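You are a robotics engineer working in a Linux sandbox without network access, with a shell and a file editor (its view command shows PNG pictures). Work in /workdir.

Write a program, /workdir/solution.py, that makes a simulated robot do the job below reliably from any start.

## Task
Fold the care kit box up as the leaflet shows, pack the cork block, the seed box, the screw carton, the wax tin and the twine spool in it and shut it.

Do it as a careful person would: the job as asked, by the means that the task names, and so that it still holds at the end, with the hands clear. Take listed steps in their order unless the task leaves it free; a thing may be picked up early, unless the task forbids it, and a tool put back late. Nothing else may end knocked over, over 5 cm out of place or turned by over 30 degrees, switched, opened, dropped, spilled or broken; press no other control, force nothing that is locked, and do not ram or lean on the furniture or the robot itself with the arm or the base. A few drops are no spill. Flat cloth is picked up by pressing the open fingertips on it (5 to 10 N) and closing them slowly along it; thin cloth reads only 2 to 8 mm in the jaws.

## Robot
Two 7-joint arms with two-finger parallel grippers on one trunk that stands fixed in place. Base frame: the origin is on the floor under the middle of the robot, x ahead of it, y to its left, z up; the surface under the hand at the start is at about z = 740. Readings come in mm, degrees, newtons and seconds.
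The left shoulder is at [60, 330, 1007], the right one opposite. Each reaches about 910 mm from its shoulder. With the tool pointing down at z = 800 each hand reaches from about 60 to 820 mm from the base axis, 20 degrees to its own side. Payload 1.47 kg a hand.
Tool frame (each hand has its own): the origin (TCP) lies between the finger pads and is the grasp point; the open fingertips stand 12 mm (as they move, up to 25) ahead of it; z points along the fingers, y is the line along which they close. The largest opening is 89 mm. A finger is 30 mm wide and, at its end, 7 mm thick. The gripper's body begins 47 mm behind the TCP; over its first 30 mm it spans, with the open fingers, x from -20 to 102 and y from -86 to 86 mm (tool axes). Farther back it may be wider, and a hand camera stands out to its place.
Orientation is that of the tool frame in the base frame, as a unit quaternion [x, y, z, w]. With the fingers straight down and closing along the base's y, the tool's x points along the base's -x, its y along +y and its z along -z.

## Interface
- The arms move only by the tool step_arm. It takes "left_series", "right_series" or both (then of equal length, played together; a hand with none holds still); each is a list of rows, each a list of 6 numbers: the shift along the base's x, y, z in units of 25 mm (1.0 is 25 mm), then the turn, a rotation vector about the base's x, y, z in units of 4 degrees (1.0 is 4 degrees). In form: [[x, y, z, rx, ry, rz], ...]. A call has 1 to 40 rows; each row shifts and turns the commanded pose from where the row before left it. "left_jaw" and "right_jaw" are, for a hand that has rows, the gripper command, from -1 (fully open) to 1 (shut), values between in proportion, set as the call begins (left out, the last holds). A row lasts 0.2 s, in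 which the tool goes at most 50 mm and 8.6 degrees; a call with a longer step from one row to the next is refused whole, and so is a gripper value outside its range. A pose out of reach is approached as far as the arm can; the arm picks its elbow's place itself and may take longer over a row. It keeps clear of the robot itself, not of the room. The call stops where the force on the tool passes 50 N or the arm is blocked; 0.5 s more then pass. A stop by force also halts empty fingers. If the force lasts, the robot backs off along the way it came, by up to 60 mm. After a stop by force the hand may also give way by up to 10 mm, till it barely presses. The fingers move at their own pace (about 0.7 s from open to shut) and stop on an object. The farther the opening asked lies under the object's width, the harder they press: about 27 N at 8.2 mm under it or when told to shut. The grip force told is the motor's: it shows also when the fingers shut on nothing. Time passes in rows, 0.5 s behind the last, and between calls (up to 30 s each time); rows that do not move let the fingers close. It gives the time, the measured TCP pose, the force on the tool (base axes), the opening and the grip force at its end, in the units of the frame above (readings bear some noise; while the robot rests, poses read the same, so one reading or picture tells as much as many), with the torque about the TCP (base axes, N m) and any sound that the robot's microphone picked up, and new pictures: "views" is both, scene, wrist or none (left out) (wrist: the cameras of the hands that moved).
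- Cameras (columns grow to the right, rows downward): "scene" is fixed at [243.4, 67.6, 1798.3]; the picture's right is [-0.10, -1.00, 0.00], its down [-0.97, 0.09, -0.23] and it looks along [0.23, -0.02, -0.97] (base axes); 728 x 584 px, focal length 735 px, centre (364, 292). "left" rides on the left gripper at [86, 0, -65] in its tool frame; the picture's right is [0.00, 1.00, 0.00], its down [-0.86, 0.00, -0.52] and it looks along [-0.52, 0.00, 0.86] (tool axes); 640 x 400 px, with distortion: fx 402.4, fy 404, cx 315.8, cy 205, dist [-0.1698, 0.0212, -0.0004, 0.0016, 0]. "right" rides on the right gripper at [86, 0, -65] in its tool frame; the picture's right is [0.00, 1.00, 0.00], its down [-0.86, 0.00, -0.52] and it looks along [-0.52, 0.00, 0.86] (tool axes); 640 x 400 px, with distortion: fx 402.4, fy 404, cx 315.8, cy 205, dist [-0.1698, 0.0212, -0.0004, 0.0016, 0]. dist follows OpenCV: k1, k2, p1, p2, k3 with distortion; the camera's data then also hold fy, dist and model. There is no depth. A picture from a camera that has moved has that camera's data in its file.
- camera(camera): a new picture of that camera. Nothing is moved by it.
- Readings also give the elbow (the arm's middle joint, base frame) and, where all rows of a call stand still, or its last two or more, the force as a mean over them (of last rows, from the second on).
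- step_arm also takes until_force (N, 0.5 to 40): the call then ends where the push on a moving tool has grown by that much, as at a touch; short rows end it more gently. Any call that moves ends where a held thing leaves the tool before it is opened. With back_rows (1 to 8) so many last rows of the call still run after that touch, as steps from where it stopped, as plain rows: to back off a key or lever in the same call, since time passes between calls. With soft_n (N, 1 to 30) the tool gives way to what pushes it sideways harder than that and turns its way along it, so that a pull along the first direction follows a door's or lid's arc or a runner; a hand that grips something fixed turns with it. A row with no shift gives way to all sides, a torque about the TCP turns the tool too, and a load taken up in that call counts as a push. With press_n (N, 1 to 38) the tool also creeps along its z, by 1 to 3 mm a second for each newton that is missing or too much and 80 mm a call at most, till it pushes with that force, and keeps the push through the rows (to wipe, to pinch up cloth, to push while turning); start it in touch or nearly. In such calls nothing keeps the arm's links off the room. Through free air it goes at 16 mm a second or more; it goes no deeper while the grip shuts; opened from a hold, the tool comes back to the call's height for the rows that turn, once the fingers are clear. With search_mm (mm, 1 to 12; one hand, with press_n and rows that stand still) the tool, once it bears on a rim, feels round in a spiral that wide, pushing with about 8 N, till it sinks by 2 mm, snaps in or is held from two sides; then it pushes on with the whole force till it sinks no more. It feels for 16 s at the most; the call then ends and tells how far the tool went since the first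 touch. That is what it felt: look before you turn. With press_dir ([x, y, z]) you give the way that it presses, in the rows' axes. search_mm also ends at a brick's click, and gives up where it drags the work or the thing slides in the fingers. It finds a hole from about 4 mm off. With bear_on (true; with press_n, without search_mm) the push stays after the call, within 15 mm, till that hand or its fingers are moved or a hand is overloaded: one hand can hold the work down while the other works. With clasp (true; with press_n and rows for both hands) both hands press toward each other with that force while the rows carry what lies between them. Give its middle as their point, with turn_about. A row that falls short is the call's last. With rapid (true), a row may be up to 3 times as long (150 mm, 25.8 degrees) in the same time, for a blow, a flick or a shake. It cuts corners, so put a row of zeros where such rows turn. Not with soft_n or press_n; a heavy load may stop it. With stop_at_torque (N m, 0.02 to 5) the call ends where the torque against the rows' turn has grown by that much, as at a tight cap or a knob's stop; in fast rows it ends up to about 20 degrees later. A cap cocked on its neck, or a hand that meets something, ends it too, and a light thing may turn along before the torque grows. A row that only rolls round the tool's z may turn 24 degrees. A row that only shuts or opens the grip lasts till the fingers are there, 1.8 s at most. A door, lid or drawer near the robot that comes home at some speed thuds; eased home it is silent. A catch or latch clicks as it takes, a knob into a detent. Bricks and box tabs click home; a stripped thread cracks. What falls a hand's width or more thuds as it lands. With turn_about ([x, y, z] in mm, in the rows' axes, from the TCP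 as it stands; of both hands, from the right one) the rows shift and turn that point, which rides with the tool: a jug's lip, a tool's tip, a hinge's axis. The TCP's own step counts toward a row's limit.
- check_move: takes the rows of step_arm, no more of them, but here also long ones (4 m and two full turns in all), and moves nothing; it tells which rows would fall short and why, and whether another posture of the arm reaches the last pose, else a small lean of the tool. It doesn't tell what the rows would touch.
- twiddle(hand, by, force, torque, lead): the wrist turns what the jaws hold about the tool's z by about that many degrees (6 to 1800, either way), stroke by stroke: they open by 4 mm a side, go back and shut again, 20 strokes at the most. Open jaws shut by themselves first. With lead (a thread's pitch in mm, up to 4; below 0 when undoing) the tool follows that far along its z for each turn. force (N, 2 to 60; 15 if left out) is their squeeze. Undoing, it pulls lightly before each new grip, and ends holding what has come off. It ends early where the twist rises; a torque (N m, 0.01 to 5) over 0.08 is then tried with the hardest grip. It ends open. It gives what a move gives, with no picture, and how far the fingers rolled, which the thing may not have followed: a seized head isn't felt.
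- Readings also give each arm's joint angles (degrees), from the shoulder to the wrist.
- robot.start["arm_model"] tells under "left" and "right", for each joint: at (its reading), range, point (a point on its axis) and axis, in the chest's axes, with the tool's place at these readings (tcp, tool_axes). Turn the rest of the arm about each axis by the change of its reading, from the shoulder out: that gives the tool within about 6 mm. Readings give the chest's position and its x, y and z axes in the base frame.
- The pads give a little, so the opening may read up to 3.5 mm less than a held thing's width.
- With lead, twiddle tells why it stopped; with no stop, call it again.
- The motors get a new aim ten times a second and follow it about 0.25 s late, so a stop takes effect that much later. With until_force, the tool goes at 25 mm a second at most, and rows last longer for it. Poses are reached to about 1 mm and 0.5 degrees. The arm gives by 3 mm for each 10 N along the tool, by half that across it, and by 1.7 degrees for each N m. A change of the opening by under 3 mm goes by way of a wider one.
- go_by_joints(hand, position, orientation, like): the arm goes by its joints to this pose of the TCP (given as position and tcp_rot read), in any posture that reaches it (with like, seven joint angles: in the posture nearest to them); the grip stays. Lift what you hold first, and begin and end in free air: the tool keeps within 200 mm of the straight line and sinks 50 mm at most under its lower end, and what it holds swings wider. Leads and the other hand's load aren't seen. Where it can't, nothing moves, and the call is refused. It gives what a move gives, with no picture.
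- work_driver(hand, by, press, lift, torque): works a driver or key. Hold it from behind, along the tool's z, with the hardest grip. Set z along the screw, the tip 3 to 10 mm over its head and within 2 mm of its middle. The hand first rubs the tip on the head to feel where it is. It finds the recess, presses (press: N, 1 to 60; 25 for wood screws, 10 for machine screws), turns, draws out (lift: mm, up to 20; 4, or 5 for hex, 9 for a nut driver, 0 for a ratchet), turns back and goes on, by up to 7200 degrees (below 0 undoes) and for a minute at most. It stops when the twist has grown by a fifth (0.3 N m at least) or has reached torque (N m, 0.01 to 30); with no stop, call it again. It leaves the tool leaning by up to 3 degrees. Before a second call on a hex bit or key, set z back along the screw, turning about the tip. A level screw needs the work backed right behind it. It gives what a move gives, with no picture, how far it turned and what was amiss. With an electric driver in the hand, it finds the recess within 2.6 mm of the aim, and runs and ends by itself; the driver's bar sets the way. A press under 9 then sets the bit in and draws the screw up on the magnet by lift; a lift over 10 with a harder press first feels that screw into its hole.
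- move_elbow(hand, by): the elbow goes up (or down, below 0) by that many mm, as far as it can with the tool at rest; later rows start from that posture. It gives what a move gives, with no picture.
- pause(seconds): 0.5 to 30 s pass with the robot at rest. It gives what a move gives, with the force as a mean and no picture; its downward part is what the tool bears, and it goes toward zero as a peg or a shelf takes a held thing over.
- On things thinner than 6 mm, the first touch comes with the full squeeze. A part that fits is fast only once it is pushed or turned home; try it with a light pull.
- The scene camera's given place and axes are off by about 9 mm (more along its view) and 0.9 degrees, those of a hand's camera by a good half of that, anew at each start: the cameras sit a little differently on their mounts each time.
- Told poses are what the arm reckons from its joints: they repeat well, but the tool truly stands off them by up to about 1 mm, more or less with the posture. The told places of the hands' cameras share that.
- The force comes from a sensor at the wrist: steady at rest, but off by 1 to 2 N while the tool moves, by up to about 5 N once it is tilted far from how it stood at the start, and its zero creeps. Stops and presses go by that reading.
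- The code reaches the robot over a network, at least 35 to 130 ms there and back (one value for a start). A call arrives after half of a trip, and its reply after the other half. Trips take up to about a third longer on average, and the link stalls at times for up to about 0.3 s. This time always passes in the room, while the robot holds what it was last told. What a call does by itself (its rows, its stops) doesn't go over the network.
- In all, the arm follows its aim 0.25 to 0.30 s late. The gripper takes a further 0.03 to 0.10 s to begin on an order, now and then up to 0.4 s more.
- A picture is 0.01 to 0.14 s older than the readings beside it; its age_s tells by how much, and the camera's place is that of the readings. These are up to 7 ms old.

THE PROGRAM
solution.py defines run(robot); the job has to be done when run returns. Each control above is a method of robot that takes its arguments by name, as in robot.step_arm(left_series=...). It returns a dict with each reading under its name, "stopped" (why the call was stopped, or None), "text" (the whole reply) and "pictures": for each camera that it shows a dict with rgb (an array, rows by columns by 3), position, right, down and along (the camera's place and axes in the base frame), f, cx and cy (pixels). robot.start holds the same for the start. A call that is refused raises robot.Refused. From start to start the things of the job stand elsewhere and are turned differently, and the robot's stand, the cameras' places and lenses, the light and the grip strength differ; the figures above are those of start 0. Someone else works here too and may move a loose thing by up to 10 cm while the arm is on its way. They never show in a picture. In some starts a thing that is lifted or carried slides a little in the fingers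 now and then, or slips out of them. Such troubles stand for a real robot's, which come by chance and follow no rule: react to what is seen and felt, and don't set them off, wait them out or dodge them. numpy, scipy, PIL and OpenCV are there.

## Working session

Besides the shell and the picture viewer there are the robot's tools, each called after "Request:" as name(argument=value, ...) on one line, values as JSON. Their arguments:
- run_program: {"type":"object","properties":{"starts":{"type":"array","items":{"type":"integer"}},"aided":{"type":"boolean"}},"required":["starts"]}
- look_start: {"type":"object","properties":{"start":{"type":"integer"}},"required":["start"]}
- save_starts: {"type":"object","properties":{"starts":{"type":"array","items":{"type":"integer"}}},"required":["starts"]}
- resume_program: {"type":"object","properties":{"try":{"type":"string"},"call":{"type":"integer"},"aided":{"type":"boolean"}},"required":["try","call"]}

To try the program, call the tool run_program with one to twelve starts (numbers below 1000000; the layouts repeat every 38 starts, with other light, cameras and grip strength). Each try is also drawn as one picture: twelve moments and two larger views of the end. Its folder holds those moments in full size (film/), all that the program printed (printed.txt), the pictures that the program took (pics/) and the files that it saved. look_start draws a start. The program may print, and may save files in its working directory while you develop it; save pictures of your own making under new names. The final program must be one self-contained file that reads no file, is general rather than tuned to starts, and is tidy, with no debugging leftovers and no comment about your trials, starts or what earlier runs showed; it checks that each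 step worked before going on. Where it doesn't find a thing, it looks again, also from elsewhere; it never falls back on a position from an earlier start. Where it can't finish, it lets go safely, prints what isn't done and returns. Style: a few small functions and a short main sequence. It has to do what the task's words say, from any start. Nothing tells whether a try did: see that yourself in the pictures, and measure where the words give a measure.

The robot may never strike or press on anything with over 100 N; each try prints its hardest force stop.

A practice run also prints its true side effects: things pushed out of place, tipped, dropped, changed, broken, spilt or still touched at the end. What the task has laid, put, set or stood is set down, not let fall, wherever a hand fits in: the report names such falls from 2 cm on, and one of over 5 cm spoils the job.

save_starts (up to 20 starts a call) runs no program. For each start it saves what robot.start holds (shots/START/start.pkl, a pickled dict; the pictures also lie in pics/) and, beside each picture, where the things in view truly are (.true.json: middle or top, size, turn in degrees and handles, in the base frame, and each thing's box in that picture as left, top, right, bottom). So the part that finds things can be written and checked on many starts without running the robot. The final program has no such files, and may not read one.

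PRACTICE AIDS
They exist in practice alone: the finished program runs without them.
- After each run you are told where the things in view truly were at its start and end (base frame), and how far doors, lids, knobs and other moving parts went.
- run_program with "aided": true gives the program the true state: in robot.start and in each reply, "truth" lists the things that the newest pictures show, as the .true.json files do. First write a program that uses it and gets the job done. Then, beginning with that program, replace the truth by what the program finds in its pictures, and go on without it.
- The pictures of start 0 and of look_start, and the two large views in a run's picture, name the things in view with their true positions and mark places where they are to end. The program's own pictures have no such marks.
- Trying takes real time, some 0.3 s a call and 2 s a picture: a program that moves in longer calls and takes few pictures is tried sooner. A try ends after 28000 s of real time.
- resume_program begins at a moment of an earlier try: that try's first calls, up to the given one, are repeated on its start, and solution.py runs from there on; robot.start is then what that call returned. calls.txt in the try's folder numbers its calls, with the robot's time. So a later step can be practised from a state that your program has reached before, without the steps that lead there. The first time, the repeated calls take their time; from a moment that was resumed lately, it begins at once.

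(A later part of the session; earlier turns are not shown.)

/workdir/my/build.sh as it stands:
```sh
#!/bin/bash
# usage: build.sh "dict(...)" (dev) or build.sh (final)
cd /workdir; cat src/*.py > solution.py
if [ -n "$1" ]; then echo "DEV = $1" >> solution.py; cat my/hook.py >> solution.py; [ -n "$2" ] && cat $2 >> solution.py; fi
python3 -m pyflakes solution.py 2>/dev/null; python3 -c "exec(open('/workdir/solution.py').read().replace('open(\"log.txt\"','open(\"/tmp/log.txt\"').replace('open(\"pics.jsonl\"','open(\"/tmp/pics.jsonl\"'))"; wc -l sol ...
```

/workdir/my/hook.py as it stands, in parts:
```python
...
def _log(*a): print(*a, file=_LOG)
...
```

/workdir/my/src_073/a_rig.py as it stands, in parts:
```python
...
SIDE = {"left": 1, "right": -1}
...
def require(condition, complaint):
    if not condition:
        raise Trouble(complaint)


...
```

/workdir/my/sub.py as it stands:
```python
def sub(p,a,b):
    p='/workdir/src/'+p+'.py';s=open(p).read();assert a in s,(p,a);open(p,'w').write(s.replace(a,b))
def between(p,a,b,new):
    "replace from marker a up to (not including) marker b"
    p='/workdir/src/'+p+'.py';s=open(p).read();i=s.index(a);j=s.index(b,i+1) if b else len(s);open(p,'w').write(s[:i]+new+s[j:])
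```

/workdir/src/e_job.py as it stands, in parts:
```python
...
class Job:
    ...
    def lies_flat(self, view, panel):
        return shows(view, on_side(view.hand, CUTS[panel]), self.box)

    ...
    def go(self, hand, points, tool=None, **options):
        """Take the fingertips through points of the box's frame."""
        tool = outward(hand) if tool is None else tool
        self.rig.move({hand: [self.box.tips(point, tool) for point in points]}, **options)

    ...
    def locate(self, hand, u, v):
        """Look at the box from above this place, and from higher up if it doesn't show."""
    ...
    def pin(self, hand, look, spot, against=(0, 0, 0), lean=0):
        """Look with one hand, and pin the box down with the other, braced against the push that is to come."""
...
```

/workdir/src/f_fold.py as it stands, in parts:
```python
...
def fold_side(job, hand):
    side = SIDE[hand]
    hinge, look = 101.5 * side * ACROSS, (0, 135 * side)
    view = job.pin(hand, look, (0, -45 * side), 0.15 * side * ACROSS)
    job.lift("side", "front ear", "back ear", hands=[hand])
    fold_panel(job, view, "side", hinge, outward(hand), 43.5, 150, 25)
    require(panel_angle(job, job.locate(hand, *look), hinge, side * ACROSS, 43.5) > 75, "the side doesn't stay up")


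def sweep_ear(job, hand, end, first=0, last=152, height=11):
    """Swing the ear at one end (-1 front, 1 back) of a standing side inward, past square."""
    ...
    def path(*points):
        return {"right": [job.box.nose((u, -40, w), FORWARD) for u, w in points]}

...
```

```bash
cd /workdir; sed -n '/==== step 8/,/==== step 10/p;/==== step 13/,$p' runs/074_start133/log.txt | cut -c1-170 | grep -v "^   shows"
```

```text
==== step 8 squaring the left back ear after call 212 t 363.1 11:36:18
213 t365 slide_tray<place_for_lid R [  19.7 -200.4  145.9] F[ 0.2 -0.1 -0.4] g0.0
214 t367 grip_front_wall<slide_tray<place_for_lid L [-69.6  71.1  66.4] F[-0.1  0.  -0.1] g35.1
215 t369 grip_front_wall<slide_tray<place_for_lid L [-71.4  69.   19. ] F[-0.2  0.   0.2] g35.1
216 t371 grip<grip_front_wall<slide_tray L [-71.4  69.   18.9] F[-0.1  0.   0.1] g9.6
217 t373 slide_tray<place_for_lid L [-133.5  102.4   19.1] F[0.  0.2 0. ] g9.6 R [ -55.3 -171.5  145.4] F[ 0.3 -0.3 -0.3] g0.0
218 t375 grip<release_front_wall<slide_tray L [-71.5  69.4  19.1] F[0.  0.2 0.2] g34.5
219 t377 release_front_wall<slide_tray<place_for_lid L [-20.2 189.9 145.5] F[-0.1  0.   0. ] g34.5
220 t378 locate<slide_tray<place_for_lid R [  19.7 -130.2  146.5] F[-0.3  0.1 -0.1] g0.0
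221 look<locate<slide_tray PIC right box 405.0 -195.0 0.0 rs=89 rbe=81 ls=89 lfe=90 wt=82 lbe=86 iw=97 fw=89
   recognise True err [0.6 1.7 1.3] agree 1.00 was off [ 1. -1.  0.]
222 t381 pin<square_ear L [ 59.9 135.1 146.5] F[ 0.1  0.5 -0.1] g0.0 R [190.4 -54.4  66.2] F[-0.  -0.2  0.5] g0.0
223 t382 locate<confirm<pin L [ 60.2 134.9 145.3] F[-0.1  0.1  0.3] g0.0
224 look<locate<confirm PIC left box 405.0 -195.0 0.0 rbe=81 lbe=86 ls=89 lfe=90
   recognise True err [0.1 0.9 1.3] agree 0.94 was off [0.6 1.7 1.3]
225 t384 pin<square_ear R [190.  -56.2   8.2] F[ 0.2 -0.2 -0.5] g0.0
226 t386 press<bear_on<bear_on R [188.5 -55.3   2.1] F[-7.  -0.4 39.1] g0.0
227 t388 locate<confirm<pin L [ 61.1 135.  145.9] F[-0.1  0.1  0.1] g0.0
228 look<locate<confirm PIC left box 405.0 -195.0 0.0 rbe=81 lbe=86 ls=89 rs=89
   recognise True err [-0.2  0.3  1.3] agree 0.91 was off [0.1 0.9 1.3]
229 t390 sweep_ear<square_ear L [111.7  84.1  18.1] F[-0.1  0.2  0.4] g0.0
230 t396 sweep_ear<square_ear L [38.6 76.8 18. ] F[-0.2 -0.3  0.2] g0.0
231 t398 sweep_ear<square_ear L [91.8 73.  65.9] F[ 0.2  0.1 -0.1] g0.0
232 t399 locate<square_ear L [ 59.7 135.  146. ] F[-0.2  0.1  0.3] g0.0
233 look<locate<square_ear PIC left box 406.0 -195.0 0.0 rbe=81 lbe=96 ls=89 rs=89
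   recognise True err [-2.2  1.3  1.4] agree 0.60 was off [-1.2  0.3  1.3]
==== step 9 squaring the right back ear after call 233 t 399.4 11:37:27
234 t401 ease_off<pin<square_ear R [190.8 -56.7   8.4] F[ 0.4 -0.3 -0.1] g0.0
235 t404 pin<square_ear L [188.9  55.6  67.3] F[-0.1  0.2  0. ] g0.0 R [  59.8 -135.   146. ] F[ 0.1 -0.   0. ] g0.0
236 t405 locate<confirm<pin R [  59.7 -134.9  146. ] F[ 0.2 -0.2 -0.8] g0.0
237 look<locate<confirm PIC right box 405.0 -195.0 0.0 lbe=96 rbe=81 rs=89 ls=89
   recognise True err [-0.1  0.6  1.3] agree 1.00 was off [-1.2  1.3  1.4]
238 t407 pin<square_ear L [190.7  55.9   9.5] F[-0.3  0.2 -0.6] g0.0
239 t409 press<bear_on<bear_on L [188.7  57.3   1.4] F[-2.   1.4 35.9] g0.0
240 t410 locate<confirm<pin R [  60.1 -134.9  146.6] F[ 0.1 -0.3  0. ] g0.0
241 look<locate<confirm PIC right box 405.0 -195.0 0.0 lbe=96 rbe=81 rs=89 ls=89
   recognise True err [-0.2  0.4  1.2] agree 0.99 was off [-0.1  0.6  1.3]
242 t413 sweep_ear<square_ear R [111.  -83.9  17.6] F[ 0.1 -0.1  0. ] g0.0
243 t418 sweep_ear<square_ear R [ 39.5 -76.3  18.3] F[ 0.1  0.1 -0.1] g0.0
244 t421 sweep_ear<square_ear R [ 92.7 -73.8  65.2] F[-0.4  0.  -0.4] g0.0
245 t422 locate<square_ear R [  59.4 -135.1  146.2] F[-0.1  0.   0.2] g0.0
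246 look<locate<square_ear PIC right box 405.0 -195.0 0.0 lbe=96 rbe=93 rs=89 ls=89
   recognise True err [-0.5  0.8  1.2] agree 0.99 was off [-0.2  0.4  1.2]
==== step 10 folding the right wing after call 246 t 422.2 11:38:11
==== step 13 raising the back wall after call 301 t 528.7 11:41:56
302 t530 ease_off<raise_back_wall R [179.1 -48.3   9.4] F[-0.2 -0.3 -0.2] g0.0
303 t533 raise_back_wall L [ -0.1 134.5 147. ] F[0.1 0.3 0. ] g0.0 R [  21.3 -129.6  146.8] F[-0.  -0.5 -0.5] g0.0
304 t535 locate<confirm<back_wall_angle R [  19.4 -130.3  145.7] F[-0.  -0.3  0.1] g0.0
305 look<locate<confirm PIC right box 405.0 -194.0 0.0 rs=89 ls=89 rbe=93 lbe=96 lfe=90 wt=82 iw=97 fw=89
   recognise True err [0.4 1.4 0.8] agree 1.00 was off [ 0.8 -0.9  0.8]
   angle 2
306 t537 grip_front_wall<raise_back_wall L [-70.7  69.6  66.3] F[0.4 0.6 0. ] g34.8
307 t538 grip_front_wall<raise_back_wall L [-70.5  71.   19.7] F[ 0.1  0.3 -0.1] g34.8
308 t540 grip<grip_front_wall<raise_back_wall L [-70.5  70.9  20.1] F[0.2 0.1 0.1] g9.6
309 t542 lift_lid_by_flap<raise_back_wall R [266.2 -50.3  66. ] F[ 0.2 -0.4 -0.1] g60.3
310 t543 lift_lid_by_flap<raise_back_wall R [265.9 -50.2  12.4] F[ 0.4 -0.2  0.3] g60.3
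311 t545 lift_lid_by_flap<raise_back_wall R [257.8 -49.9  11.5] F[ 2.5 -0.8  0.9] g20.7
312 t546 lift_lid_by_flap<raise_back_wall R [255.4 -48.6  11.5] F[0.2 0.3 3.5] g2.7
313 t552 lift_lid_by_flap<raise_back_wall R [250.4 -48.2   9.9] F[0.3 0.5 3.4] g3.3
314 t558 lift_lid_by_flap<raise_back_wall R [174.4 -49.4 160.1] F[ 0.9  0.6 -0.6] g3.3
315 t561 lift_lid_by_flap<raise_back_wall R [239.5 -48.   88.8] F[-1.6  0.1 -0.9] g2.7
316 t563 grip<lift_lid_by_flap<raise_back_wall R [240.2 -48.8  89.5] F[ 0.1 -0.5 -0.3] g44.7
317 t564 lift_lid_by_flap<raise_back_wall R [237.9 -49.1 134.3] F[ 0.1 -0.4 -0.6] g44.7
318 t568 push_back_wall_up<raise_back_wall R [291.5 -39.7  40.4] F[-0.  -0.4 -0.3] g0.0
319 t575 push_back_wall_up<raise_back_wall R [ 45.3 -39.  135.1] F[ 1.8 -0.7 -0.1] g0.0
320 t578 push_back_wall_up<raise_back_wall R [264.2 -40.8 170. ] F[-0.  -0.1 -0.3] g0.0
321 t581 raise_back_wall R [ 120.2 -228.6  169.9] F[ 0.2 -0.3 -0.1] g0.0
322 t583 grip<release_front_wall<raise_back_wall L [-70.4  70.5  20.1] F[ 0.1  0.4 -0.2] g34.5
323 t585 release_front_wall<raise_back_wall L [-21.2 189.9 145.4] F[-0.2  0.2 -0.1] g34.5
324 t586 locate<confirm<back_wall_angle R [  20.2 -130.4  145.9] F[ 0.2 -0.1  0.1] g0.0
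325 look<locate<confirm PIC right box 406.0 -193.0 1.0 rlw=89 rs=89 rbe=93 ls=89 lfe=90 llw=86 wt=84 l=8 lbe=96
   recognise True err [0.2 1.4 1. ] agree 1.00 was off [-0.6  0.4 -0.2]
   angle 41
```

```bash
cd /workdir; python3 - <<'E'
import sys; sys.path.insert(0,'my')
from sub import *
sub('f_fold','''    side = SIDE[hand]
    job.pin(hand, (60, 135 * side), (190, -55 * side))
    sweep_ear(job, hand, 1, first=75, last=165, height=18)
    require(job.lies_flat(job.locate(hand, 60, 135 * side), "back wall"), "the back ear doesn't stay in")
''','''    look = (150, 135 * SIDE[hand])
    job.pin(hand, look, (180, -48 * SIDE[hand]))
    sweep_ear(job, hand, 1, first=75, last=163, height=18)
    require(job.lies_flat(job.locate(hand, *look), "back wall"), "the back ear doesn't stay in")
''')
E
cat > my/x_crease.py <<'E'


# dev: the first creasing goes wrong
_DONE = set()
_pry = pry_up
def pry_up(job, hand, edge, out, tool, radius, newtons, angle=45):
    kind = int(abs(job.rig.robot.start["right_position"][0]) * 10) % 3
    if radius != 90 or _DONE or kind == 2: return _pry(job, hand, edge, out, tool, radius, newtons, angle)
    _DONE.add(1); _log("DROPPED crease crease %s -> " % ("steep", "slip")[kind])
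    if kind == 0:
        _pry(job, hand, edge, out, tool, radius, 5, 42)
    else:
        _pry(job, hand, edge, out, tool, radius, 5, 14)
        job.go(hand, [(-200, -25, 25), (-200, -25, 42)], tool)
E
my/build.sh "dict(tries=8)" my/x_crease.py
```

```text
1635 solution.py
```

Request:
run_program(starts=[47,51,53,57,62,65,46,87], aided=true)

```text
start 47: the program ran to its end; ended at 777 s after 431 calls; force stops 0; side effects: none; picture: runs/075_start47/film.png
truly, at the start (base frame, mm): care kit box middle [617.0, -219.0, 741.0], turned -110.0 degrees; cork block middle [610.0, 144.0, 763.0], turned -98.0 degrees; care kit box inside top [618.0, -219.0, 743.0], turned -110.0 degrees; seed box middle [707.0, 174.0, 762.0], turned -97.0 degrees; screw carton middle [687.0, 80.0, 765.0], turned -106.0 degrees; wax tin middle [530.0, 207.0, 763.0], turned -101.0 degrees; twine spool middle [513.0, 113.0, 767.0], turned -101.0 degrees; care kit box inner wall middle [480.0, -169.0, 741.0], turned to 0.0 degrees (shut 90.0, open 0.0); care kit box wall top middle [503.0, -178.0, 741.0], turned to -0.0 degrees (shut 90.0, open 0.0); care kit box front wall middle [527.0, -186.0, 741.0], turned to -0.0 degrees (shut 90.0, open 0.0); care kit box left front ear middle [567.0, -70.0, 741.0], turned to -0.0 degrees (shut 90.0, open 0.0); care kit box right front ear middle [483.0, -301.0, 741.0], turned to -0.0 degrees (shut 90.0, open 0.0); care kit box left side middle [659.0, -103.0, 741.0], turned to 0.0 degrees (shut 90.0, open 0.0); goods board middle [608.0, 144.0, 746.0], turned -101.0 degrees; care kit box right side middle [575.0, -335.0, 741.0], turned to 0.0 degrees (shut 90.0, open 0.0); care kit box back wall middle [707.0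, -252.0, 741.0], turned to -0.0 degrees (shut 90.0, open 0.0)
truly, at the end (base frame, mm): care kit box middle [495.0, -143.0, 741.0], turned -89.0 degrees; cork block middle [474.0, -201.0, 754.0], turned -179.0 degrees; care kit box inside top [497.0, -143.0, 743.0], turned -89.0 degrees; seed box middle [475.0, -143.0, 753.0], turned -179.0 degrees; screw carton middle [470.0, -86.0, 756.0], turned 1.0 degrees; wax tin middle [536.0, -154.0, 754.0], turned -139.0 degrees; twine spool middle [535.0, -87.0, 758.0], turned -129.0 degrees; care kit box right lid wing middle [500.0, -241.0, 766.0], turned to 87.7 degrees (shut 90.0, open 0.0); care kit box right side middle [496.0, -245.0, 763.0], turned to 89.5 degrees (shut 90.0, open 0.0); care kit box right back ear middle [566.0, -220.0, 763.0], turned to 90.6 degrees (shut 90.0, open 0.0); care kit box lid middle [501.0, -143.0, 782.0], turned to 93.6 degrees (shut 90.0, open 0.0); care kit box wall top middle [424.0, -144.0, 785.0], turned to 84.3 degrees (shut 90.0, open 0.0); care kit box inner wall middle [428.0, -144.0, 764.0], turned to 94.7 degrees (shut 90.0, open 0.0); care kit box lid flap middle [432.0, -144.0, 762.0], turned to 86.2 degrees (shut 90.0, open 0.0); care kit box back wall middle [570.0, -142.0, 763.0], turned to 88.5 degrees (shut 90.0, open 0.0); care kit box front wall middle [421.0, -144.0, 763.0], turned to 89.3 degrees (shut 90.0, open 0.0)
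truly, parts that move: care kit box inner wall turns from 90 (shut) to 0 (open) degrees: 0 at the start, 0 to 108.8 on the way, 94.7 at the end; care kit box wall top turns from 90 (shut) to 0 (open) degrees: -0 at the start, -0 to 127.3 on the way, 84.3 at the end; care kit box front wall turns from 90 (shut) to 0 (open) degrees: -0 at the start, -0.2 to 90.5 on the way, 89.3 at the end; care kit box left front ear turns from 90 (shut) to 0 (open) degrees: -0 at the start, -19.6 to 146.7 on the way, 89.5 at the end; care kit box right front ear turns from 90 (shut) to 0 (open) degrees: -0 at the start, -20.7 to 150.5 on the way, 89.5 at the end; care kit box left side turns from 90 (shut) to 0 (open) degrees: 0 at the start, -0.2 to 143 on the way, 88.8 at the end; care kit box right side turns from 90 (shut) to 0 (open) degrees: 0 at the start, 0 to 143.5 on the way, 89.5 at the end; care kit box back wall turns from 90 (shut) to 0 (open) degrees: -0 at the start, -0.2 to 90.7 on the way, 88.5 at the end
The box is folded, packed and shut.

start 51: the program ran to its end; ended at 972 s after 523 calls; force stops 0; side effects: none; picture: runs/075_start51/film.png
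truly, at the start (base frame, mm): care kit box middle [586.0, -117.0, 741.0], turned -65.0 degrees; cork block middle [585.0, 235.0, 763.0], turned 165.0 degrees; care kit box inside top [587.0, -117.0, 743.0], turned -65.0 degrees; seed box middle [602.0, 135.0, 762.0], turned 166.0 degrees; screw carton middle [512.0, 166.0, 765.0], turned 157.0 degrees; wax tin middle [658.0, 306.0, 763.0], turned 162.0 degrees; twine spool middle [567.0, 336.0, 767.0], turned 162.0 degrees; care kit box left front ear middle [445.0, -48.0, 741.0], turned to 0.0 degrees (shut 90.0, open 0.0); care kit box front wall middle [499.0, -158.0, 741.0], turned to -0.0 degrees (shut 90.0, open 0.0); care kit box wall top middle [476.0, -169.0, 741.0], turned to -0.0 degrees (shut 90.0, open 0.0); care kit box inner wall middle [454.0, -179.0, 741.0], turned to -0.0 degrees (shut 90.0, open 0.0); care kit box left side middle [533.0, -6.0, 741.0], turned to 0.0 degrees (shut 90.0, open 0.0); care kit box right front ear middle [549.0, -270.0, 741.0], turned to -0.0 degrees (shut 90.0, open 0.0); care kit box left back ear middle [620.0, 34.0, 741.0], turned to 0.0 degrees (shut 90.0, open 0.0); care kit box back wall middle [672.0, -77.0, 741.0], turned to -0.0 degrees (shut 90.0, open 0.0); care kit box right side middle [638.0, -229.0, 741.0], turned to 0.0 degrees (shut 90.0, open 0.0)
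truly, at the end (base frame, mm): care kit box middle [493.0, -141.0, 741.0], turned -90.0 degrees; cork block middle [474.0, -198.0, 754.0], turned 179.0 degrees; care kit box inside top [495.0, -141.0, 743.0], turned -90.0 degrees; seed box middle [471.0, -141.0, 753.0], turned -180.0 degrees; screw carton middle [471.0, -84.0, 756.0], turned 0.0 degrees; wax tin middle [658.0, 306.0, 763.0], turned 162.0 degrees; twine spool middle [567.0, 336.0, 767.0], turned 162.0 degrees; purple t-shirt middle [565.0, -476.0, 766.0], its own corners (two of the hem, then the upper outer ends) [[477.0, -429.0, 742.0], [593.0, -547.0, 742.0], [612.0, -525.0, 756.0], [543.0, -402.0, 741.0]], the middle of its top edge [672.0, -541.0, 748.0], 20% lying open; care kit box left lid wing middle [638.0, -44.0, 832.0], turned to 87.9 degrees (shut 90.0, open 0.0); care kit box right lid wing middle [638.0, -239.0, 832.0], turned to 89.3 degrees (shut 90.0, open 0.0); care kit box right side middle [493.0, -243.0, 763.0], turned to 88.8 degrees (shut 90.0, open 0.0); care kit box left side middle [494.0, -39.0, 763.0], turned to 88.8 degrees (shut 90.0, open 0.0); care kit box left back ear middle [562.0, -64.0, 763.0], turned to 94.6 degrees (shut 90.0, open 0.0); care kit box right back ear middle [562.0, -219.0, 763.0], turned to 93.8 degrees (shut 90.0, open 0.0); goods board middle [585.0, 237.0, 746.0], turned 162.0 degrees; care kit box lid flap middle [688.0, -142.0, 885.0], turned to 66.7 degrees (shut 90.0, open 0.0)
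truly, parts that move: care kit box left front ear turns from 90 (shut) to 0 (open) degrees: 0 at the start, -22.4 to 149.6 on the way, 89.5 at the end; care kit box front wall turns from 90 (shut) to 0 (open) degrees: -0 at the start, -0 to 90.6 on the way, 89.3 at the end; care kit box wall top turns from 90 (shut) to 0 (open) degrees: -0 at the start, -0 to 130.6 on the way, 85 at the end; care kit box inner wall turns from 90 (shut) to 0 (open) degrees: -0 at the start, -0 to 108.5 on the way, 94 at the end; care kit box left side turns from 90 (shut) to 0 (open) degrees: 0 at the start, -0.1 to 144.1 on the way, 88.8 at the end; care kit box right front ear turns from 90 (shut) to 0 (open) degrees: -0 at the start, -21.8 to 148.3 on the way, 89.5 at the end; care kit box left back ear turns from 90 (shut) to 0 (open) degrees: 0 at the start, -22.3 to 166.1 on the way, 94.6 at the end; care kit box back wall turns from 90 (shut) to 0 (open) degrees: -0 at the start, -0.2 to 40.6 on the way, 39.4 at the end
Stopped: the wax tin is not to be seen. Not done: packing the wax tin; packing the twine spool; shutting the lid.

start 53: the program ran to its end; ended at 525 s after 273 calls; force stops 0; side effects: none; picture: runs/075_start53/film.png
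truly, at the start (base frame, mm): care kit box middle [590.0, -150.0, 741.0], turned -113.0 degrees; cork block middle [583.0, 214.0, 763.0], turned 14.0 degrees; care kit box inside top [592.0, -150.0, 743.0], turned -113.0 degrees; seed box middle [518.0, 293.0, 762.0], turned 15.0 degrees; screw carton middle [613.0, 310.0, 765.0], turned 6.0 degrees; wax tin middle [553.0, 117.0, 763.0], turned 11.0 degrees; twine spool middle [647.0, 135.0, 767.0], turned 11.0 degrees; care kit box inner wall middle [456.0, -93.0, 741.0], turned to -0.0 degrees (shut 90.0, open 0.0); care kit box wall top middle [479.0, -103.0, 741.0], turned to -0.0 degrees (shut 90.0, open 0.0); care kit box front wall middle [502.0, -112.0, 741.0], turned to -0.0 degrees (shut 90.0, open 0.0); care kit box right front ear middle [452.0, -225.0, 741.0], turned to -0.0 degrees (shut 90.0, open 0.0); goods board middle [583.0, 212.0, 746.0], turned 11.0 degrees; care kit box left front ear middle [547.0, 2.0, 741.0], turned to -0.0 degrees (shut 90.0, open 0.0); care kit box right side middle [542.0, -263.0, 741.0], turned to 0.0 degrees (shut 90.0, open 0.0); care kit box left side middle [638.0, -36.0, 741.0], turned to 0.0 degrees (shut 90.0, open 0.0); care kit box back wall middle [678.0, -187.0, 741.0], turned to -0.0 degrees (shut 90.0, open 0.0)
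truly, at the end (base frame, mm): care kit box middle [505.0, -145.0, 741.0], turned -85.0 degrees; cork block middle [583.0, 214.0, 763.0], turned 14.0 degrees; care kit box inside top [506.0, -145.0, 743.0], turned -85.0 degrees; seed box middle [518.0, 293.0, 762.0], turned 15.0 degrees; screw carton middle [613.0, 310.0, 765.0], turned 6.0 degrees; wax tin middle [553.0, 117.0, 763.0], turned 11.0 degrees; twine spool middle [647.0, 135.0, 767.0], turned 11.0 degrees; care kit box left back ear middle [570.0, -56.0, 768.0], turned to 85.2 degrees (shut 90.0, open 0.0); care kit box right side middle [514.0, -250.0, 763.0], turned to 77.7 degrees (shut 90.0, open 0.0); care kit box left side middle [495.0, -39.0, 763.0], turned to 77.8 degrees (shut 90.0, open 0.0); care kit box right front ear middle [438.0, -231.0, 768.0], turned to 81.5 degrees (shut 90.0, open 0.0); care kit box right back ear middle [585.0, -220.0, 768.0], turned to 84.0 degrees (shut 90.0, open 0.0); care kit box left front ear middle [425.0, -72.0, 768.0], turned to 84.8 degrees (shut 90.0, open 0.0); care kit box back wall middle [600.0, -136.0, 742.0], turned to 0.1 degrees (shut 90.0, open 0.0); care kit box inner wall middle [382.0, -156.0, 792.0], turned to 8.5 degrees (shut 90.0, open 0.0); care kit box wall top middle [396.0, -155.0, 772.0], turned to 8.4 degrees (shut 90.0, open 0.0)
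truly, parts that move: care kit box inner wall turns from 90 (shut) to 0 (open) degrees: -0 at the start, -0.5 to 11 on the way, 8.5 at the end; care kit box wall top turns from 90 (shut) to 0 (open) degrees: -0 at the start, -0.9 to 11.1 on the way, 8.4 at the end; care kit box front wall turns from 90 (shut) to 0 (open) degrees: -0 at the start, -1.2 to 85.7 on the way, 39.5 at the end; care kit box right front ear turns from 90 (shut) to 0 (open) degrees: -0 at the start, -20.2 to 146.6 on the way, 81.5 at the end; care kit box left front ear turns from 90 (shut) to 0 (open) degrees: -0 at the start, -14.2 to 150.1 on the way, 84.8 at the end; care kit box right side turns from 90 (shut) to 0 (open) degrees: 0 at the start, 0 to 143.3 on the way, 77.7 at the end; care kit box left side turns from 90 (shut) to 0 (open) degrees: 0 at the start, -0.2 to 141.2 on the way, 77.8 at the end; care kit box back wall turns from 90 (shut) to 0 (open) degrees: -0 at the start, -0 to 0.5 on the way, 0.1 at the end
Stopped: the wall's top doesn't crease. Not done: creasing the front wall; locking the front wall; squaring the left back ear; squaring the right back ear; folding the right wing; folding the flap; folding the left wing; raising the back wall; packing the cork block; packing the seed box; packing the screw carton; packing the wax tin; packing the twine spool; shutting the lid.

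start 57: the program ran to its end; ended at 789 s after 436 calls; force stops 0; side effects: none; picture: runs/075_start57/film.png
truly, at the start (base frame, mm): care kit box middle [566.0, -283.0, 741.0], turned -77.0 degrees; cork block middle [602.0, 77.0, 763.0], turned 97.0 degrees; care kit box inside top [568.0, -283.0, 743.0], turned -77.0 degrees; seed box middle [515.0, 23.0, 762.0], turned 98.0 degrees; screw carton middle [511.0, 119.0, 765.0], turned 89.0 degrees; wax tin middle [695.0, 35.0, 763.0], turned 94.0 degrees; twine spool middle [688.0, 131.0, 767.0], turned 94.0 degrees; care kit box back wall middle [659.0, -262.0, 741.0], turned to -0.0 degrees (shut 90.0, open 0.0); care kit box left side middle [539.0, -163.0, 741.0], turned to 0.0 degrees (shut 90.0, open 0.0); care kit box front wall middle [472.0, -304.0, 741.0], turned to -0.0 degrees (shut 90.0, open 0.0); care kit box wall top middle [448.0, -310.0, 741.0], turned to -0.0 degrees (shut 90.0, open 0.0); care kit box left back ear middle [632.0, -143.0, 741.0], turned to 0.0 degrees (shut 90.0, open 0.0); care kit box left front ear middle [444.0, -185.0, 741.0], turned to -0.0 degrees (shut 90.0, open 0.0); care kit box right side middle [593.0, -403.0, 741.0], turned to 0.0 degrees (shut 90.0, open 0.0); care kit box inner wall middle [424.0, -315.0, 741.0], turned to -0.0 degrees (shut 90.0, open 0.0); care kit box right back ear middle [686.0, -383.0, 741.0], turned to 0.0 degrees (shut 90.0, open 0.0)
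truly, at the end (base frame, mm): care kit box middle [491.0, -201.0, 741.0], turned -90.0 degrees; cork block middle [468.0, -257.0, 754.0], turned 0.0 degrees; care kit box inside top [492.0, -201.0, 743.0], turned -90.0 degrees; seed box middle [470.0, -200.0, 753.0], turned 0.0 degrees; screw carton middle [466.0, -142.0, 756.0], turned 0.0 degrees; wax tin middle [528.0, -213.0, 754.0], turned 66.0 degrees; twine spool middle [531.0, -145.0, 758.0], turned 56.0 degrees; care kit box right lid wing middle [495.0, -298.0, 767.0], turned to 88.4 degrees (shut 90.0, open 0.0); care kit box right side middle [491.0, -303.0, 763.0], turned to 89.3 degrees (shut 90.0, open 0.0); care kit box right back ear middle [561.0, -278.0, 763.0], turned to 89.9 degrees (shut 90.0, open 0.0); care kit box lid middle [498.0, -201.0, 783.0], turned to 93.7 degrees (shut 90.0, open 0.0); care kit box wall top middle [419.0, -201.0, 785.0], turned to 85.0 degrees (shut 90.0, open 0.0); care kit box lid flap middle [428.0, -201.0, 765.0], turned to 85.8 degrees (shut 90.0, open 0.0); care kit box inner wall middle [423.0, -201.0, 764.0], turned to 94.0 degrees (shut 90.0, open 0.0); care kit box back wall middle [566.0, -201.0, 763.0], turned to 87.2 degrees (shut 90.0, open 0.0); care kit box front wall middle [416.0, -201.0, 763.0], turned to 89.3 degrees (shut 90.0, open 0.0)
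truly, parts that move: care kit box back wall turns from 90 (shut) to 0 (open) degrees: -0 at the start, -0.3 to 90.7 on the way, 87.2 at the end; care kit box left side turns from 90 (shut) to 0 (open) degrees: 0 at the start, -0.7 to 144.5 on the way, 88.8 at the end; care kit box front wall turns from 90 (shut) to 0 (open) degrees: -0 at the start, -0.1 to 90.5 on the way, 89.3 at the end; care kit box wall top turns from 90 (shut) to 0 (open) degrees: -0 at the start, -0 to 128.6 on the way, 85 at the end; care kit box left back ear turns from 90 (shut) to 0 (open) degrees: 0 at the start, -23.4 to 165.5 on the way, 91.4 at the end; care kit box left front ear turns from 90 (shut) to 0 (open) degrees: -0 at the start, -23.5 to 149.7 on the way, 89.5 at the end; care kit box right side turns from 90 (shut) to 0 (open) degrees: 0 at the start, 0 to 144 on the way, 89.3 at the end; care kit box inner wall turns from 90 (shut) to 0 (open) degrees: -0 at the start, -0 to 109 on the way, 94 at the end
The box is folded, packed and shut.

start 62: the program ran to its end; ended at 838 s after 466 calls; force stops 0; side effects: none; picture: runs/075_start62/film.png
truly, at the start (base frame, mm): care kit box middle [581.0, -248.0, 741.0], turned -78.0 degrees; cork block middle [561.0, 90.0, 763.0], turned 9.0 degrees; care kit box inside top [582.0, -248.0, 743.0], turned -78.0 degrees; seed box middle [504.0, 175.0, 762.0], turned 10.0 degrees; screw carton middle [599.0, 183.0, 765.0], turned 1.0 degrees; wax tin middle [522.0, -4.0, 763.0], turned 6.0 degrees; twine spool middle [618.0, 6.0, 767.0], turned 6.0 degrees; care kit box front wall middle [487.0, -268.0, 741.0], turned to -0.0 degrees (shut 90.0, open 0.0); care kit box wall top middle [463.0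, -273.0, 741.0], turned to -0.0 degrees (shut 90.0, open 0.0); care kit box inner wall middle [439.0, -278.0, 741.0], turned to -0.0 degrees (shut 90.0, open 0.0); care kit box right side middle [606.0, -369.0, 741.0], turned to 0.0 degrees (shut 90.0, open 0.0); care kit box right front ear middle [510.0, -389.0, 741.0], turned to -0.0 degrees (shut 90.0, open 0.0); care kit box back wall middle [674.0, -229.0, 741.0], turned to -0.0 degrees (shut 90.0, open 0.0); care kit box left side middle [555.0, -128.0, 741.0], turned to 0.0 degrees (shut 90.0, open 0.0); care kit box left front ear middle [460.0, -148.0, 741.0], turned to -0.0 degrees (shut 90.0, open 0.0); care kit box right back ear middle [699.0, -349.0, 741.0], turned to 0.0 degrees (shut 90.0, open 0.0)
truly, at the end (base frame, mm): care kit box middle [488.0, -214.0, 741.0], turned -91.0 degrees; cork block middle [466.0, -270.0, 754.0], turned -1.0 degrees; care kit box inside top [490.0, -214.0, 743.0], turned -91.0 degrees; seed box middle [466.0, -214.0, 753.0], turned -1.0 degrees; screw carton middle [466.0, -155.0, 756.0], turned -1.0 degrees; wax tin middle [526.0, -226.0, 754.0], turned -16.0 degrees; twine spool middle [531.0, -160.0, 758.0], turned -15.0 degrees; care kit box right lid wing middle [491.0, -312.0, 767.0], turned to 88.4 degrees (shut 90.0, open 0.0); care kit box right side middle [487.0, -316.0, 763.0], turned to 89.2 degrees (shut 90.0, open 0.0); care kit box right back ear middle [558.0, -292.0, 763.0], turned to 90.2 degrees (shut 90.0, open 0.0); care kit box lid middle [495.0, -214.0, 783.0], turned to 92.9 degrees (shut 90.0, open 0.0); care kit box wall top middle [417.0, -214.0, 785.0], turned to 85.8 degrees (shut 90.0, open 0.0); care kit box lid flap middle [425.0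, -214.0, 765.0], turned to 86.9 degrees (shut 90.0, open 0.0); care kit box inner wall middle [421.0, -214.0, 764.0], turned to 93.2 degrees (shut 90.0, open 0.0); care kit box back wall middle [563.0, -215.0, 763.0], turned to 88.1 degrees (shut 90.0, open 0.0); care kit box front wall middle [414.0, -214.0, 763.0], turned to 89.3 degrees (shut 90.0, open 0.0)
truly, parts that move: care kit box front wall turns from 90 (shut) to 0 (open) degrees: -0 at the start, -0.1 to 90.6 on the way, 89.3 at the end; care kit box wall top turns from 90 (shut) to 0 (open) degrees: -0 at the start, -0 to 128.4 on the way, 85.8 at the end; care kit box inner wall turns from 90 (shut) to 0 (open) degrees: -0 at the start, -0 to 108 on the way, 93.2 at the end; care kit box right side turns from 90 (shut) to 0 (open) degrees: 0 at the start, 0 to 143.6 on the way, 89.2 at the end; care kit box right front ear turns from 90 (shut) to 0 (open) degrees: -0 at the start, -21 to 146.7 on the way, 89.5 at the end; care kit box back wall turns from 90 (shut) to 0 (open) degrees: -0 at the start, -0.3 to 90.7 on the way, 88.1 at the end; care kit box left side turns from 90 (shut) to 0 (open) degrees: 0 at the start, -0.1 to 143.6 on the way, 88.9 at the end; care kit box left front ear turns from 90 (shut) to 0 (open) degrees: -0 at the start, -21 to 150.7 on the way, 89.5 at the end
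The box is folded, packed and shut.

start 65: the program ran to its end; ended at 787 s after 422 calls; force stops 0; side effects: none; picture: runs/075_start65/film.png
truly, at the start (base frame, mm): care kit box middle [566.0, -110.0, 741.0], turned -113.0 degrees; cork block middle [601.0, 216.0, 763.0], turned 106.0 degrees; care kit box inside top [568.0, -111.0, 743.0], turned -113.0 degrees; seed box middle [524.0, 149.0, 762.0], turned 107.0 degrees; screw carton middle [504.0, 243.0, 765.0], turned 98.0 degrees; wax tin middle [699.0, 189.0, 763.0], turned 103.0 degrees; twine spool middle [678.0, 283.0, 767.0], turned 103.0 degrees; care kit box right front ear middle [428.0, -186.0, 741.0], turned to -0.0 degrees (shut 90.0, open 0.0); care kit box front wall middle [478.0, -73.0, 741.0], turned to -0.0 degrees (shut 90.0, open 0.0); care kit box wall top middle [455.0, -64.0, 741.0], turned to -0.0 degrees (shut 90.0, open 0.0); care kit box inner wall middle [432.0, -54.0, 741.0], turned to -0.0 degrees (shut 90.0, open 0.0); care kit box right side middle [519.0, -224.0, 741.0], turned to 0.0 degrees (shut 90.0, open 0.0); goods board middle [603.0, 216.0, 746.0], turned 103.0 degrees; care kit box left front ear middle [523.0, 41.0, 741.0], turned to -0.0 degrees (shut 90.0, open 0.0); care kit box right back ear middle [606.0, -260.0, 741.0], turned to 0.0 degrees (shut 90.0, open 0.0); care kit box back wall middle [654.0, -147.0, 741.0], turned to -0.0 degrees (shut 90.0, open 0.0)
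truly, at the end (base frame, mm): care kit box middle [489.0, -141.0, 741.0], turned -90.0 degrees; cork block middle [467.0, -198.0, 754.0], turned 0.0 degrees; care kit box inside top [491.0, -141.0, 743.0], turned -90.0 degrees; seed box middle [467.0, -140.0, 753.0], turned 0.0 degrees; screw carton middle [464.0, -83.0, 756.0], turned 0.0 degrees; wax tin middle [527.0, -153.0, 754.0], turned 62.0 degrees; twine spool middle [530.0, -87.0, 758.0], turned 53.0 degrees; care kit box right lid wing middle [493.0, -239.0, 766.0], turned to 87.4 degrees (shut 90.0, open 0.0); care kit box right side middle [489.0, -243.0, 763.0], turned to 89.3 degrees (shut 90.0, open 0.0); care kit box right back ear middle [560.0, -219.0, 763.0], turned to 89.4 degrees (shut 90.0, open 0.0); care kit box lid middle [496.0, -141.0, 783.0], turned to 93.7 degrees (shut 90.0, open 0.0); care kit box wall top middle [418.0, -141.0, 785.0], turned to 85.6 degrees (shut 90.0, open 0.0); care kit box lid flap middle [426.0, -141.0, 764.0], turned to 86.0 degrees (shut 90.0, open 0.0); care kit box inner wall middle [422.0, -141.0, 764.0], turned to 93.5 degrees (shut 90.0, open 0.0); care kit box back wall middle [564.0, -141.0, 763.0], turned to 87.7 degrees (shut 90.0, open 0.0); care kit box front wall middle [415.0, -141.0, 763.0], turned to 89.3 degrees (shut 90.0, open 0.0)
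truly, parts that move: care kit box right front ear turns from 90 (shut) to 0 (open) degrees: -0 at the start, -21.2 to 146.4 on the way, 89.5 at the end; care kit box front wall turns from 90 (shut) to 0 (open) degrees: -0 at the start, -0.1 to 90.5 on the way, 89.3 at the end; care kit box wall top turns from 90 (shut) to 0 (open) degrees: -0 at the start, -0 to 127.3 on the way, 85.6 at the end; care kit box inner wall turns from 90 (shut) to 0 (open) degrees: -0 at the start, -0 to 109 on the way, 93.5 at the end; care kit box right side turns from 90 (shut) to 0 (open) degrees: 0 at the start, 0 to 143.7 on the way, 89.3 at the end; care kit box left front ear turns from 90 (shut) to 0 (open) degrees: -0 at the start, -19.8 to 149.3 on the way, 89.5 at the end; care kit box right back ear turns from 90 (shut) to 0 (open) degrees: 0 at the start, -21.2 to 163.9 on the way, 89.4 at the end; care kit box back wall turns from 90 (shut) to 0 (open) degrees: -0 at the start, -0.2 to 90.7 on the way, 87.7 at the end
The box is folded, packed and shut.

start 46: the program ran to its end; ended at 540 s after 271 calls; force stops 0; side effects: none; picture: runs/075_start46/film.png
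truly, at the start (base frame, mm): care kit box middle [580.0, -281.0, 741.0], turned -91.0 degrees; cork block middle [577.0, 128.0, 763.0], turned 19.0 degrees; care kit box inside top [582.0, -281.0, 743.0], turned -91.0 degrees; seed box middle [506.0, 202.0, 762.0], turned 20.0 degrees; screw carton middle [599.0, 226.0, 765.0], turned 11.0 degrees; wax tin middle [555.0, 28.0, 763.0], turned 16.0 degrees; twine spool middle [647.0, 54.0, 767.0], turned 16.0 degrees; goods board middle [577.0, 126.0, 746.0], turned 16.0 degrees; care kit box inner wall middle [435.0, -278.0, 741.0], turned to -0.0 degrees (shut 90.0, open 0.0); care kit box wall top middle [460.0, -278.0, 741.0], turned to -0.0 degrees (shut 90.0, open 0.0); care kit box front wall middle [485.0, -279.0, 741.0], turned to -0.0 degrees (shut 90.0, open 0.0); care kit box left front ear middle [486.0, -156.0, 741.0], turned to -0.0 degrees (shut 90.0, open 0.0); care kit box left side middle [584.0, -158.0, 741.0], turned to 0.0 degrees (shut 90.0, open 0.0); care kit box right front ear middle [479.0, -402.0, 741.0], turned to -0.0 degrees (shut 90.0, open 0.0); care kit box right side middle [577.0, -405.0, 741.0], turned to 0.0 degrees (shut 90.0, open 0.0); care kit box back wall middle [676.0, -284.0, 741.0], turned to -0.0 degrees (shut 90.0, open 0.0)
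truly, at the end (base frame, mm): care kit box middle [489.0, -239.0, 741.0], turned -83.0 degrees; cork block middle [577.0, 128.0, 763.0], turned 19.0 degrees; care kit box inside top [490.0, -239.0, 743.0], turned -83.0 degrees; seed box middle [506.0, 202.0, 762.0], turned 20.0 degrees; screw carton middle [599.0, 226.0, 765.0], turned 11.0 degrees; wax tin middle [555.0, 28.0, 763.0], turned 16.0 degrees; twine spool middle [647.0, 54.0, 767.0], turned 16.0 degrees; care kit box left back ear middle [552.0, -149.0, 767.0], turned to 82.8 degrees (shut 90.0, open 0.0); care kit box right side middle [501.0, -345.0, 763.0], turned to 78.6 degrees (shut 90.0, open 0.0); care kit box left side middle [476.0, -134.0, 763.0], turned to 78.3 degrees (shut 90.0, open 0.0); care kit box right back ear middle [571.0, -312.0, 767.0], turned to 83.0 degrees (shut 90.0, open 0.0); care kit box right front ear middle [425.0, -327.0, 768.0], turned to 83.3 degrees (shut 90.0, open 0.0); care kit box left front ear middle [406.0, -169.0, 768.0], turned to 83.6 degrees (shut 90.0, open 0.0); care kit box back wall middle [584.0, -228.0, 742.0], turned to 0.4 degrees (shut 90.0, open 0.0); care kit box inner wall middle [370.0, -253.0, 795.0], turned to 11.7 degrees (shut 90.0, open 0.0); care kit box wall top middle [381.0, -252.0, 773.0], turned to 9.2 degrees (shut 90.0, open 0.0)
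truly, parts that move: care kit box inner wall turns from 90 (shut) to 0 (open) degrees: -0 at the start, -0.6 to 17.9 on the way, 11.7 at the end; care kit box wall top turns from 90 (shut) to 0 (open) degrees: -0 at the start, -1.1 to 14.1 on the way, 9.2 at the end; care kit box front wall turns from 90 (shut) to 0 (open) degrees: -0 at the start, -4.4 to 90.8 on the way, 42.3 at the end; care kit box left front ear turns from 90 (shut) to 0 (open) degrees: -0 at the start, -20.7 to 150.2 on the way, 83.6 at the end; care kit box left side turns from 90 (shut) to 0 (open) degrees: 0 at the start, -0.3 to 143.5 on the way, 78.3 at the end; care kit box right front ear turns from 90 (shut) to 0 (open) degrees: -0 at the start, -21 to 149.7 on the way, 83.3 at the end; care kit box right side turns from 90 (shut) to 0 (open) degrees: 0 at the start, 0 to 143.6 on the way, 78.6 at the end; care kit box back wall turns from 90 (shut) to 0 (open) degrees: -0 at the start, -0 to 0.5 on the way, 0.4 at the end
Stopped: the wall's top doesn't crease. Not done: creasing the front wall; locking the front wall; squaring the left back ear; squaring the right back ear; folding the right wing; folding the flap; folding the left wing; raising the back wall; packing the cork block; packing the seed box; packing the screw carton; packing the wax tin; packing the twine spool; shutting the lid.

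start 87: the program ran to its end; ended at 764 s after 435 calls; force stops 0; side effects: none; picture: runs/075_start87/film.png
truly, at the start (base frame, mm): care kit box middle [580.0, -138.0, 741.0], turned -131.0 degrees; cork block middle [524.0, 199.0, 763.0], turned -161.0 degrees; care kit box inside top [582.0, -139.0, 743.0], turned -131.0 degrees; seed box middle [595.0, 125.0, 762.0], turned -160.0 degrees; screw carton middle [502.0, 101.0, 765.0], turned -169.0 degrees; wax tin middle [545.0, 298.0, 763.0], turned -164.0 degrees; twine spool middle [453.0, 272.0, 767.0], turned -164.0 degrees; care kit box right front ear middle [426.0, -166.0, 741.0], turned to -0.0 degrees (shut 90.0, open 0.0); care kit box wall top middle [489.0, -59.0, 741.0], turned to -0.0 degrees (shut 90.0, open 0.0); care kit box front wall middle [508.0, -75.0, 741.0], turned to -0.0 degrees (shut 90.0, open 0.0); care kit box inner wall middle [471.0, -43.0, 741.0], turned to 0.0 degrees (shut 90.0, open 0.0); care kit box right side middle [500.0, -231.0, 741.0], turned to 0.0 degrees (shut 90.0, open 0.0); goods board middle [523.0, 200.0, 746.0], turned -164.0 degrees; care kit box left front ear middle [587.0, 19.0, 741.0], turned to -0.0 degrees (shut 90.0, open 0.0); care kit box right back ear middle [572.0, -293.0, 741.0], turned to 0.0 degrees (shut 90.0, open 0.0); care kit box back wall middle [653.0, -200.0, 741.0], turned to -0.0 degrees (shut 90.0, open 0.0)
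truly, at the end (base frame, mm): care kit box middle [468.0, -142.0, 741.0], turned -90.0 degrees; cork block middle [443.0, -199.0, 754.0], turned -180.0 degrees; care kit box inside top [469.0, -142.0, 743.0], turned -90.0 degrees; seed box middle [445.0, -141.0, 753.0], turned -180.0 degrees; screw carton middle [443.0, -84.0, 756.0], turned -179.0 degrees; wax tin middle [504.0, -153.0, 754.0], turned 147.0 degrees; twine spool middle [508.0, -86.0, 758.0], turned 147.0 degrees; care kit box right lid wing middle [473.0, -240.0, 766.0], turned to 88.9 degrees (shut 90.0, open 0.0); care kit box right side middle [468.0, -244.0, 763.0], turned to 89.4 degrees (shut 90.0, open 0.0); care kit box right back ear middle [539.0, -219.0, 763.0], turned to 89.3 degrees (shut 90.0, open 0.0); care kit box lid middle [475.0, -142.0, 783.0], turned to 94.3 degrees (shut 90.0, open 0.0); care kit box wall top middle [396.0, -143.0, 785.0], turned to 85.5 degrees (shut 90.0, open 0.0); care kit box lid flap middle [405.0, -143.0, 764.0], turned to 85.3 degrees (shut 90.0, open 0.0); care kit box inner wall middle [400.0, -143.0, 764.0], turned to 93.6 degrees (shut 90.0, open 0.0); care kit box back wall middle [543.0, -142.0, 763.0], turned to 87.2 degrees (shut 90.0, open 0.0); care kit box front wall middle [393.0, -143.0, 763.0], turned to 89.3 degrees (shut 90.0, open 0.0)
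truly, parts that move: care kit box right front ear turns from 90 (shut) to 0 (open) degrees: -0 at the start, -26.1 to 148.5 on the way, 89.5 at the end; care kit box wall top turns from 90 (shut) to 0 (open) degrees: -0 at the start, -0 to 129 on the way, 85.5 at the end; care kit box front wall turns from 90 (shut) to 0 (open) degrees: -0 at the start, -0.1 to 90.5 on the way, 89.3 at the end; care kit box inner wall turns from 90 (shut) to 0 (open) degrees: 0 at the start, 0 to 108.3 on the way, 93.6 at the end; care kit box right side turns from 90 (shut) to 0 (open) degrees: 0 at the start, 0 to 145.4 on the way, 89.4 at the end; care kit box left front ear turns from 90 (shut) to 0 (open) degrees: -0 at the start, -17.9 to 150.7 on the way, 89.5 at the end; care kit box right back ear turns from 90 (shut) to 0 (open) degrees: 0 at the start, -26.1 to 164.1 on the way, 89.3 at the end; care kit box back wall turns from 90 (shut) to 0 (open) degrees: -0 at the start, -0.2 to 90.7 on the way, 87.2 at the end
The box is folded, packed and shut.
```

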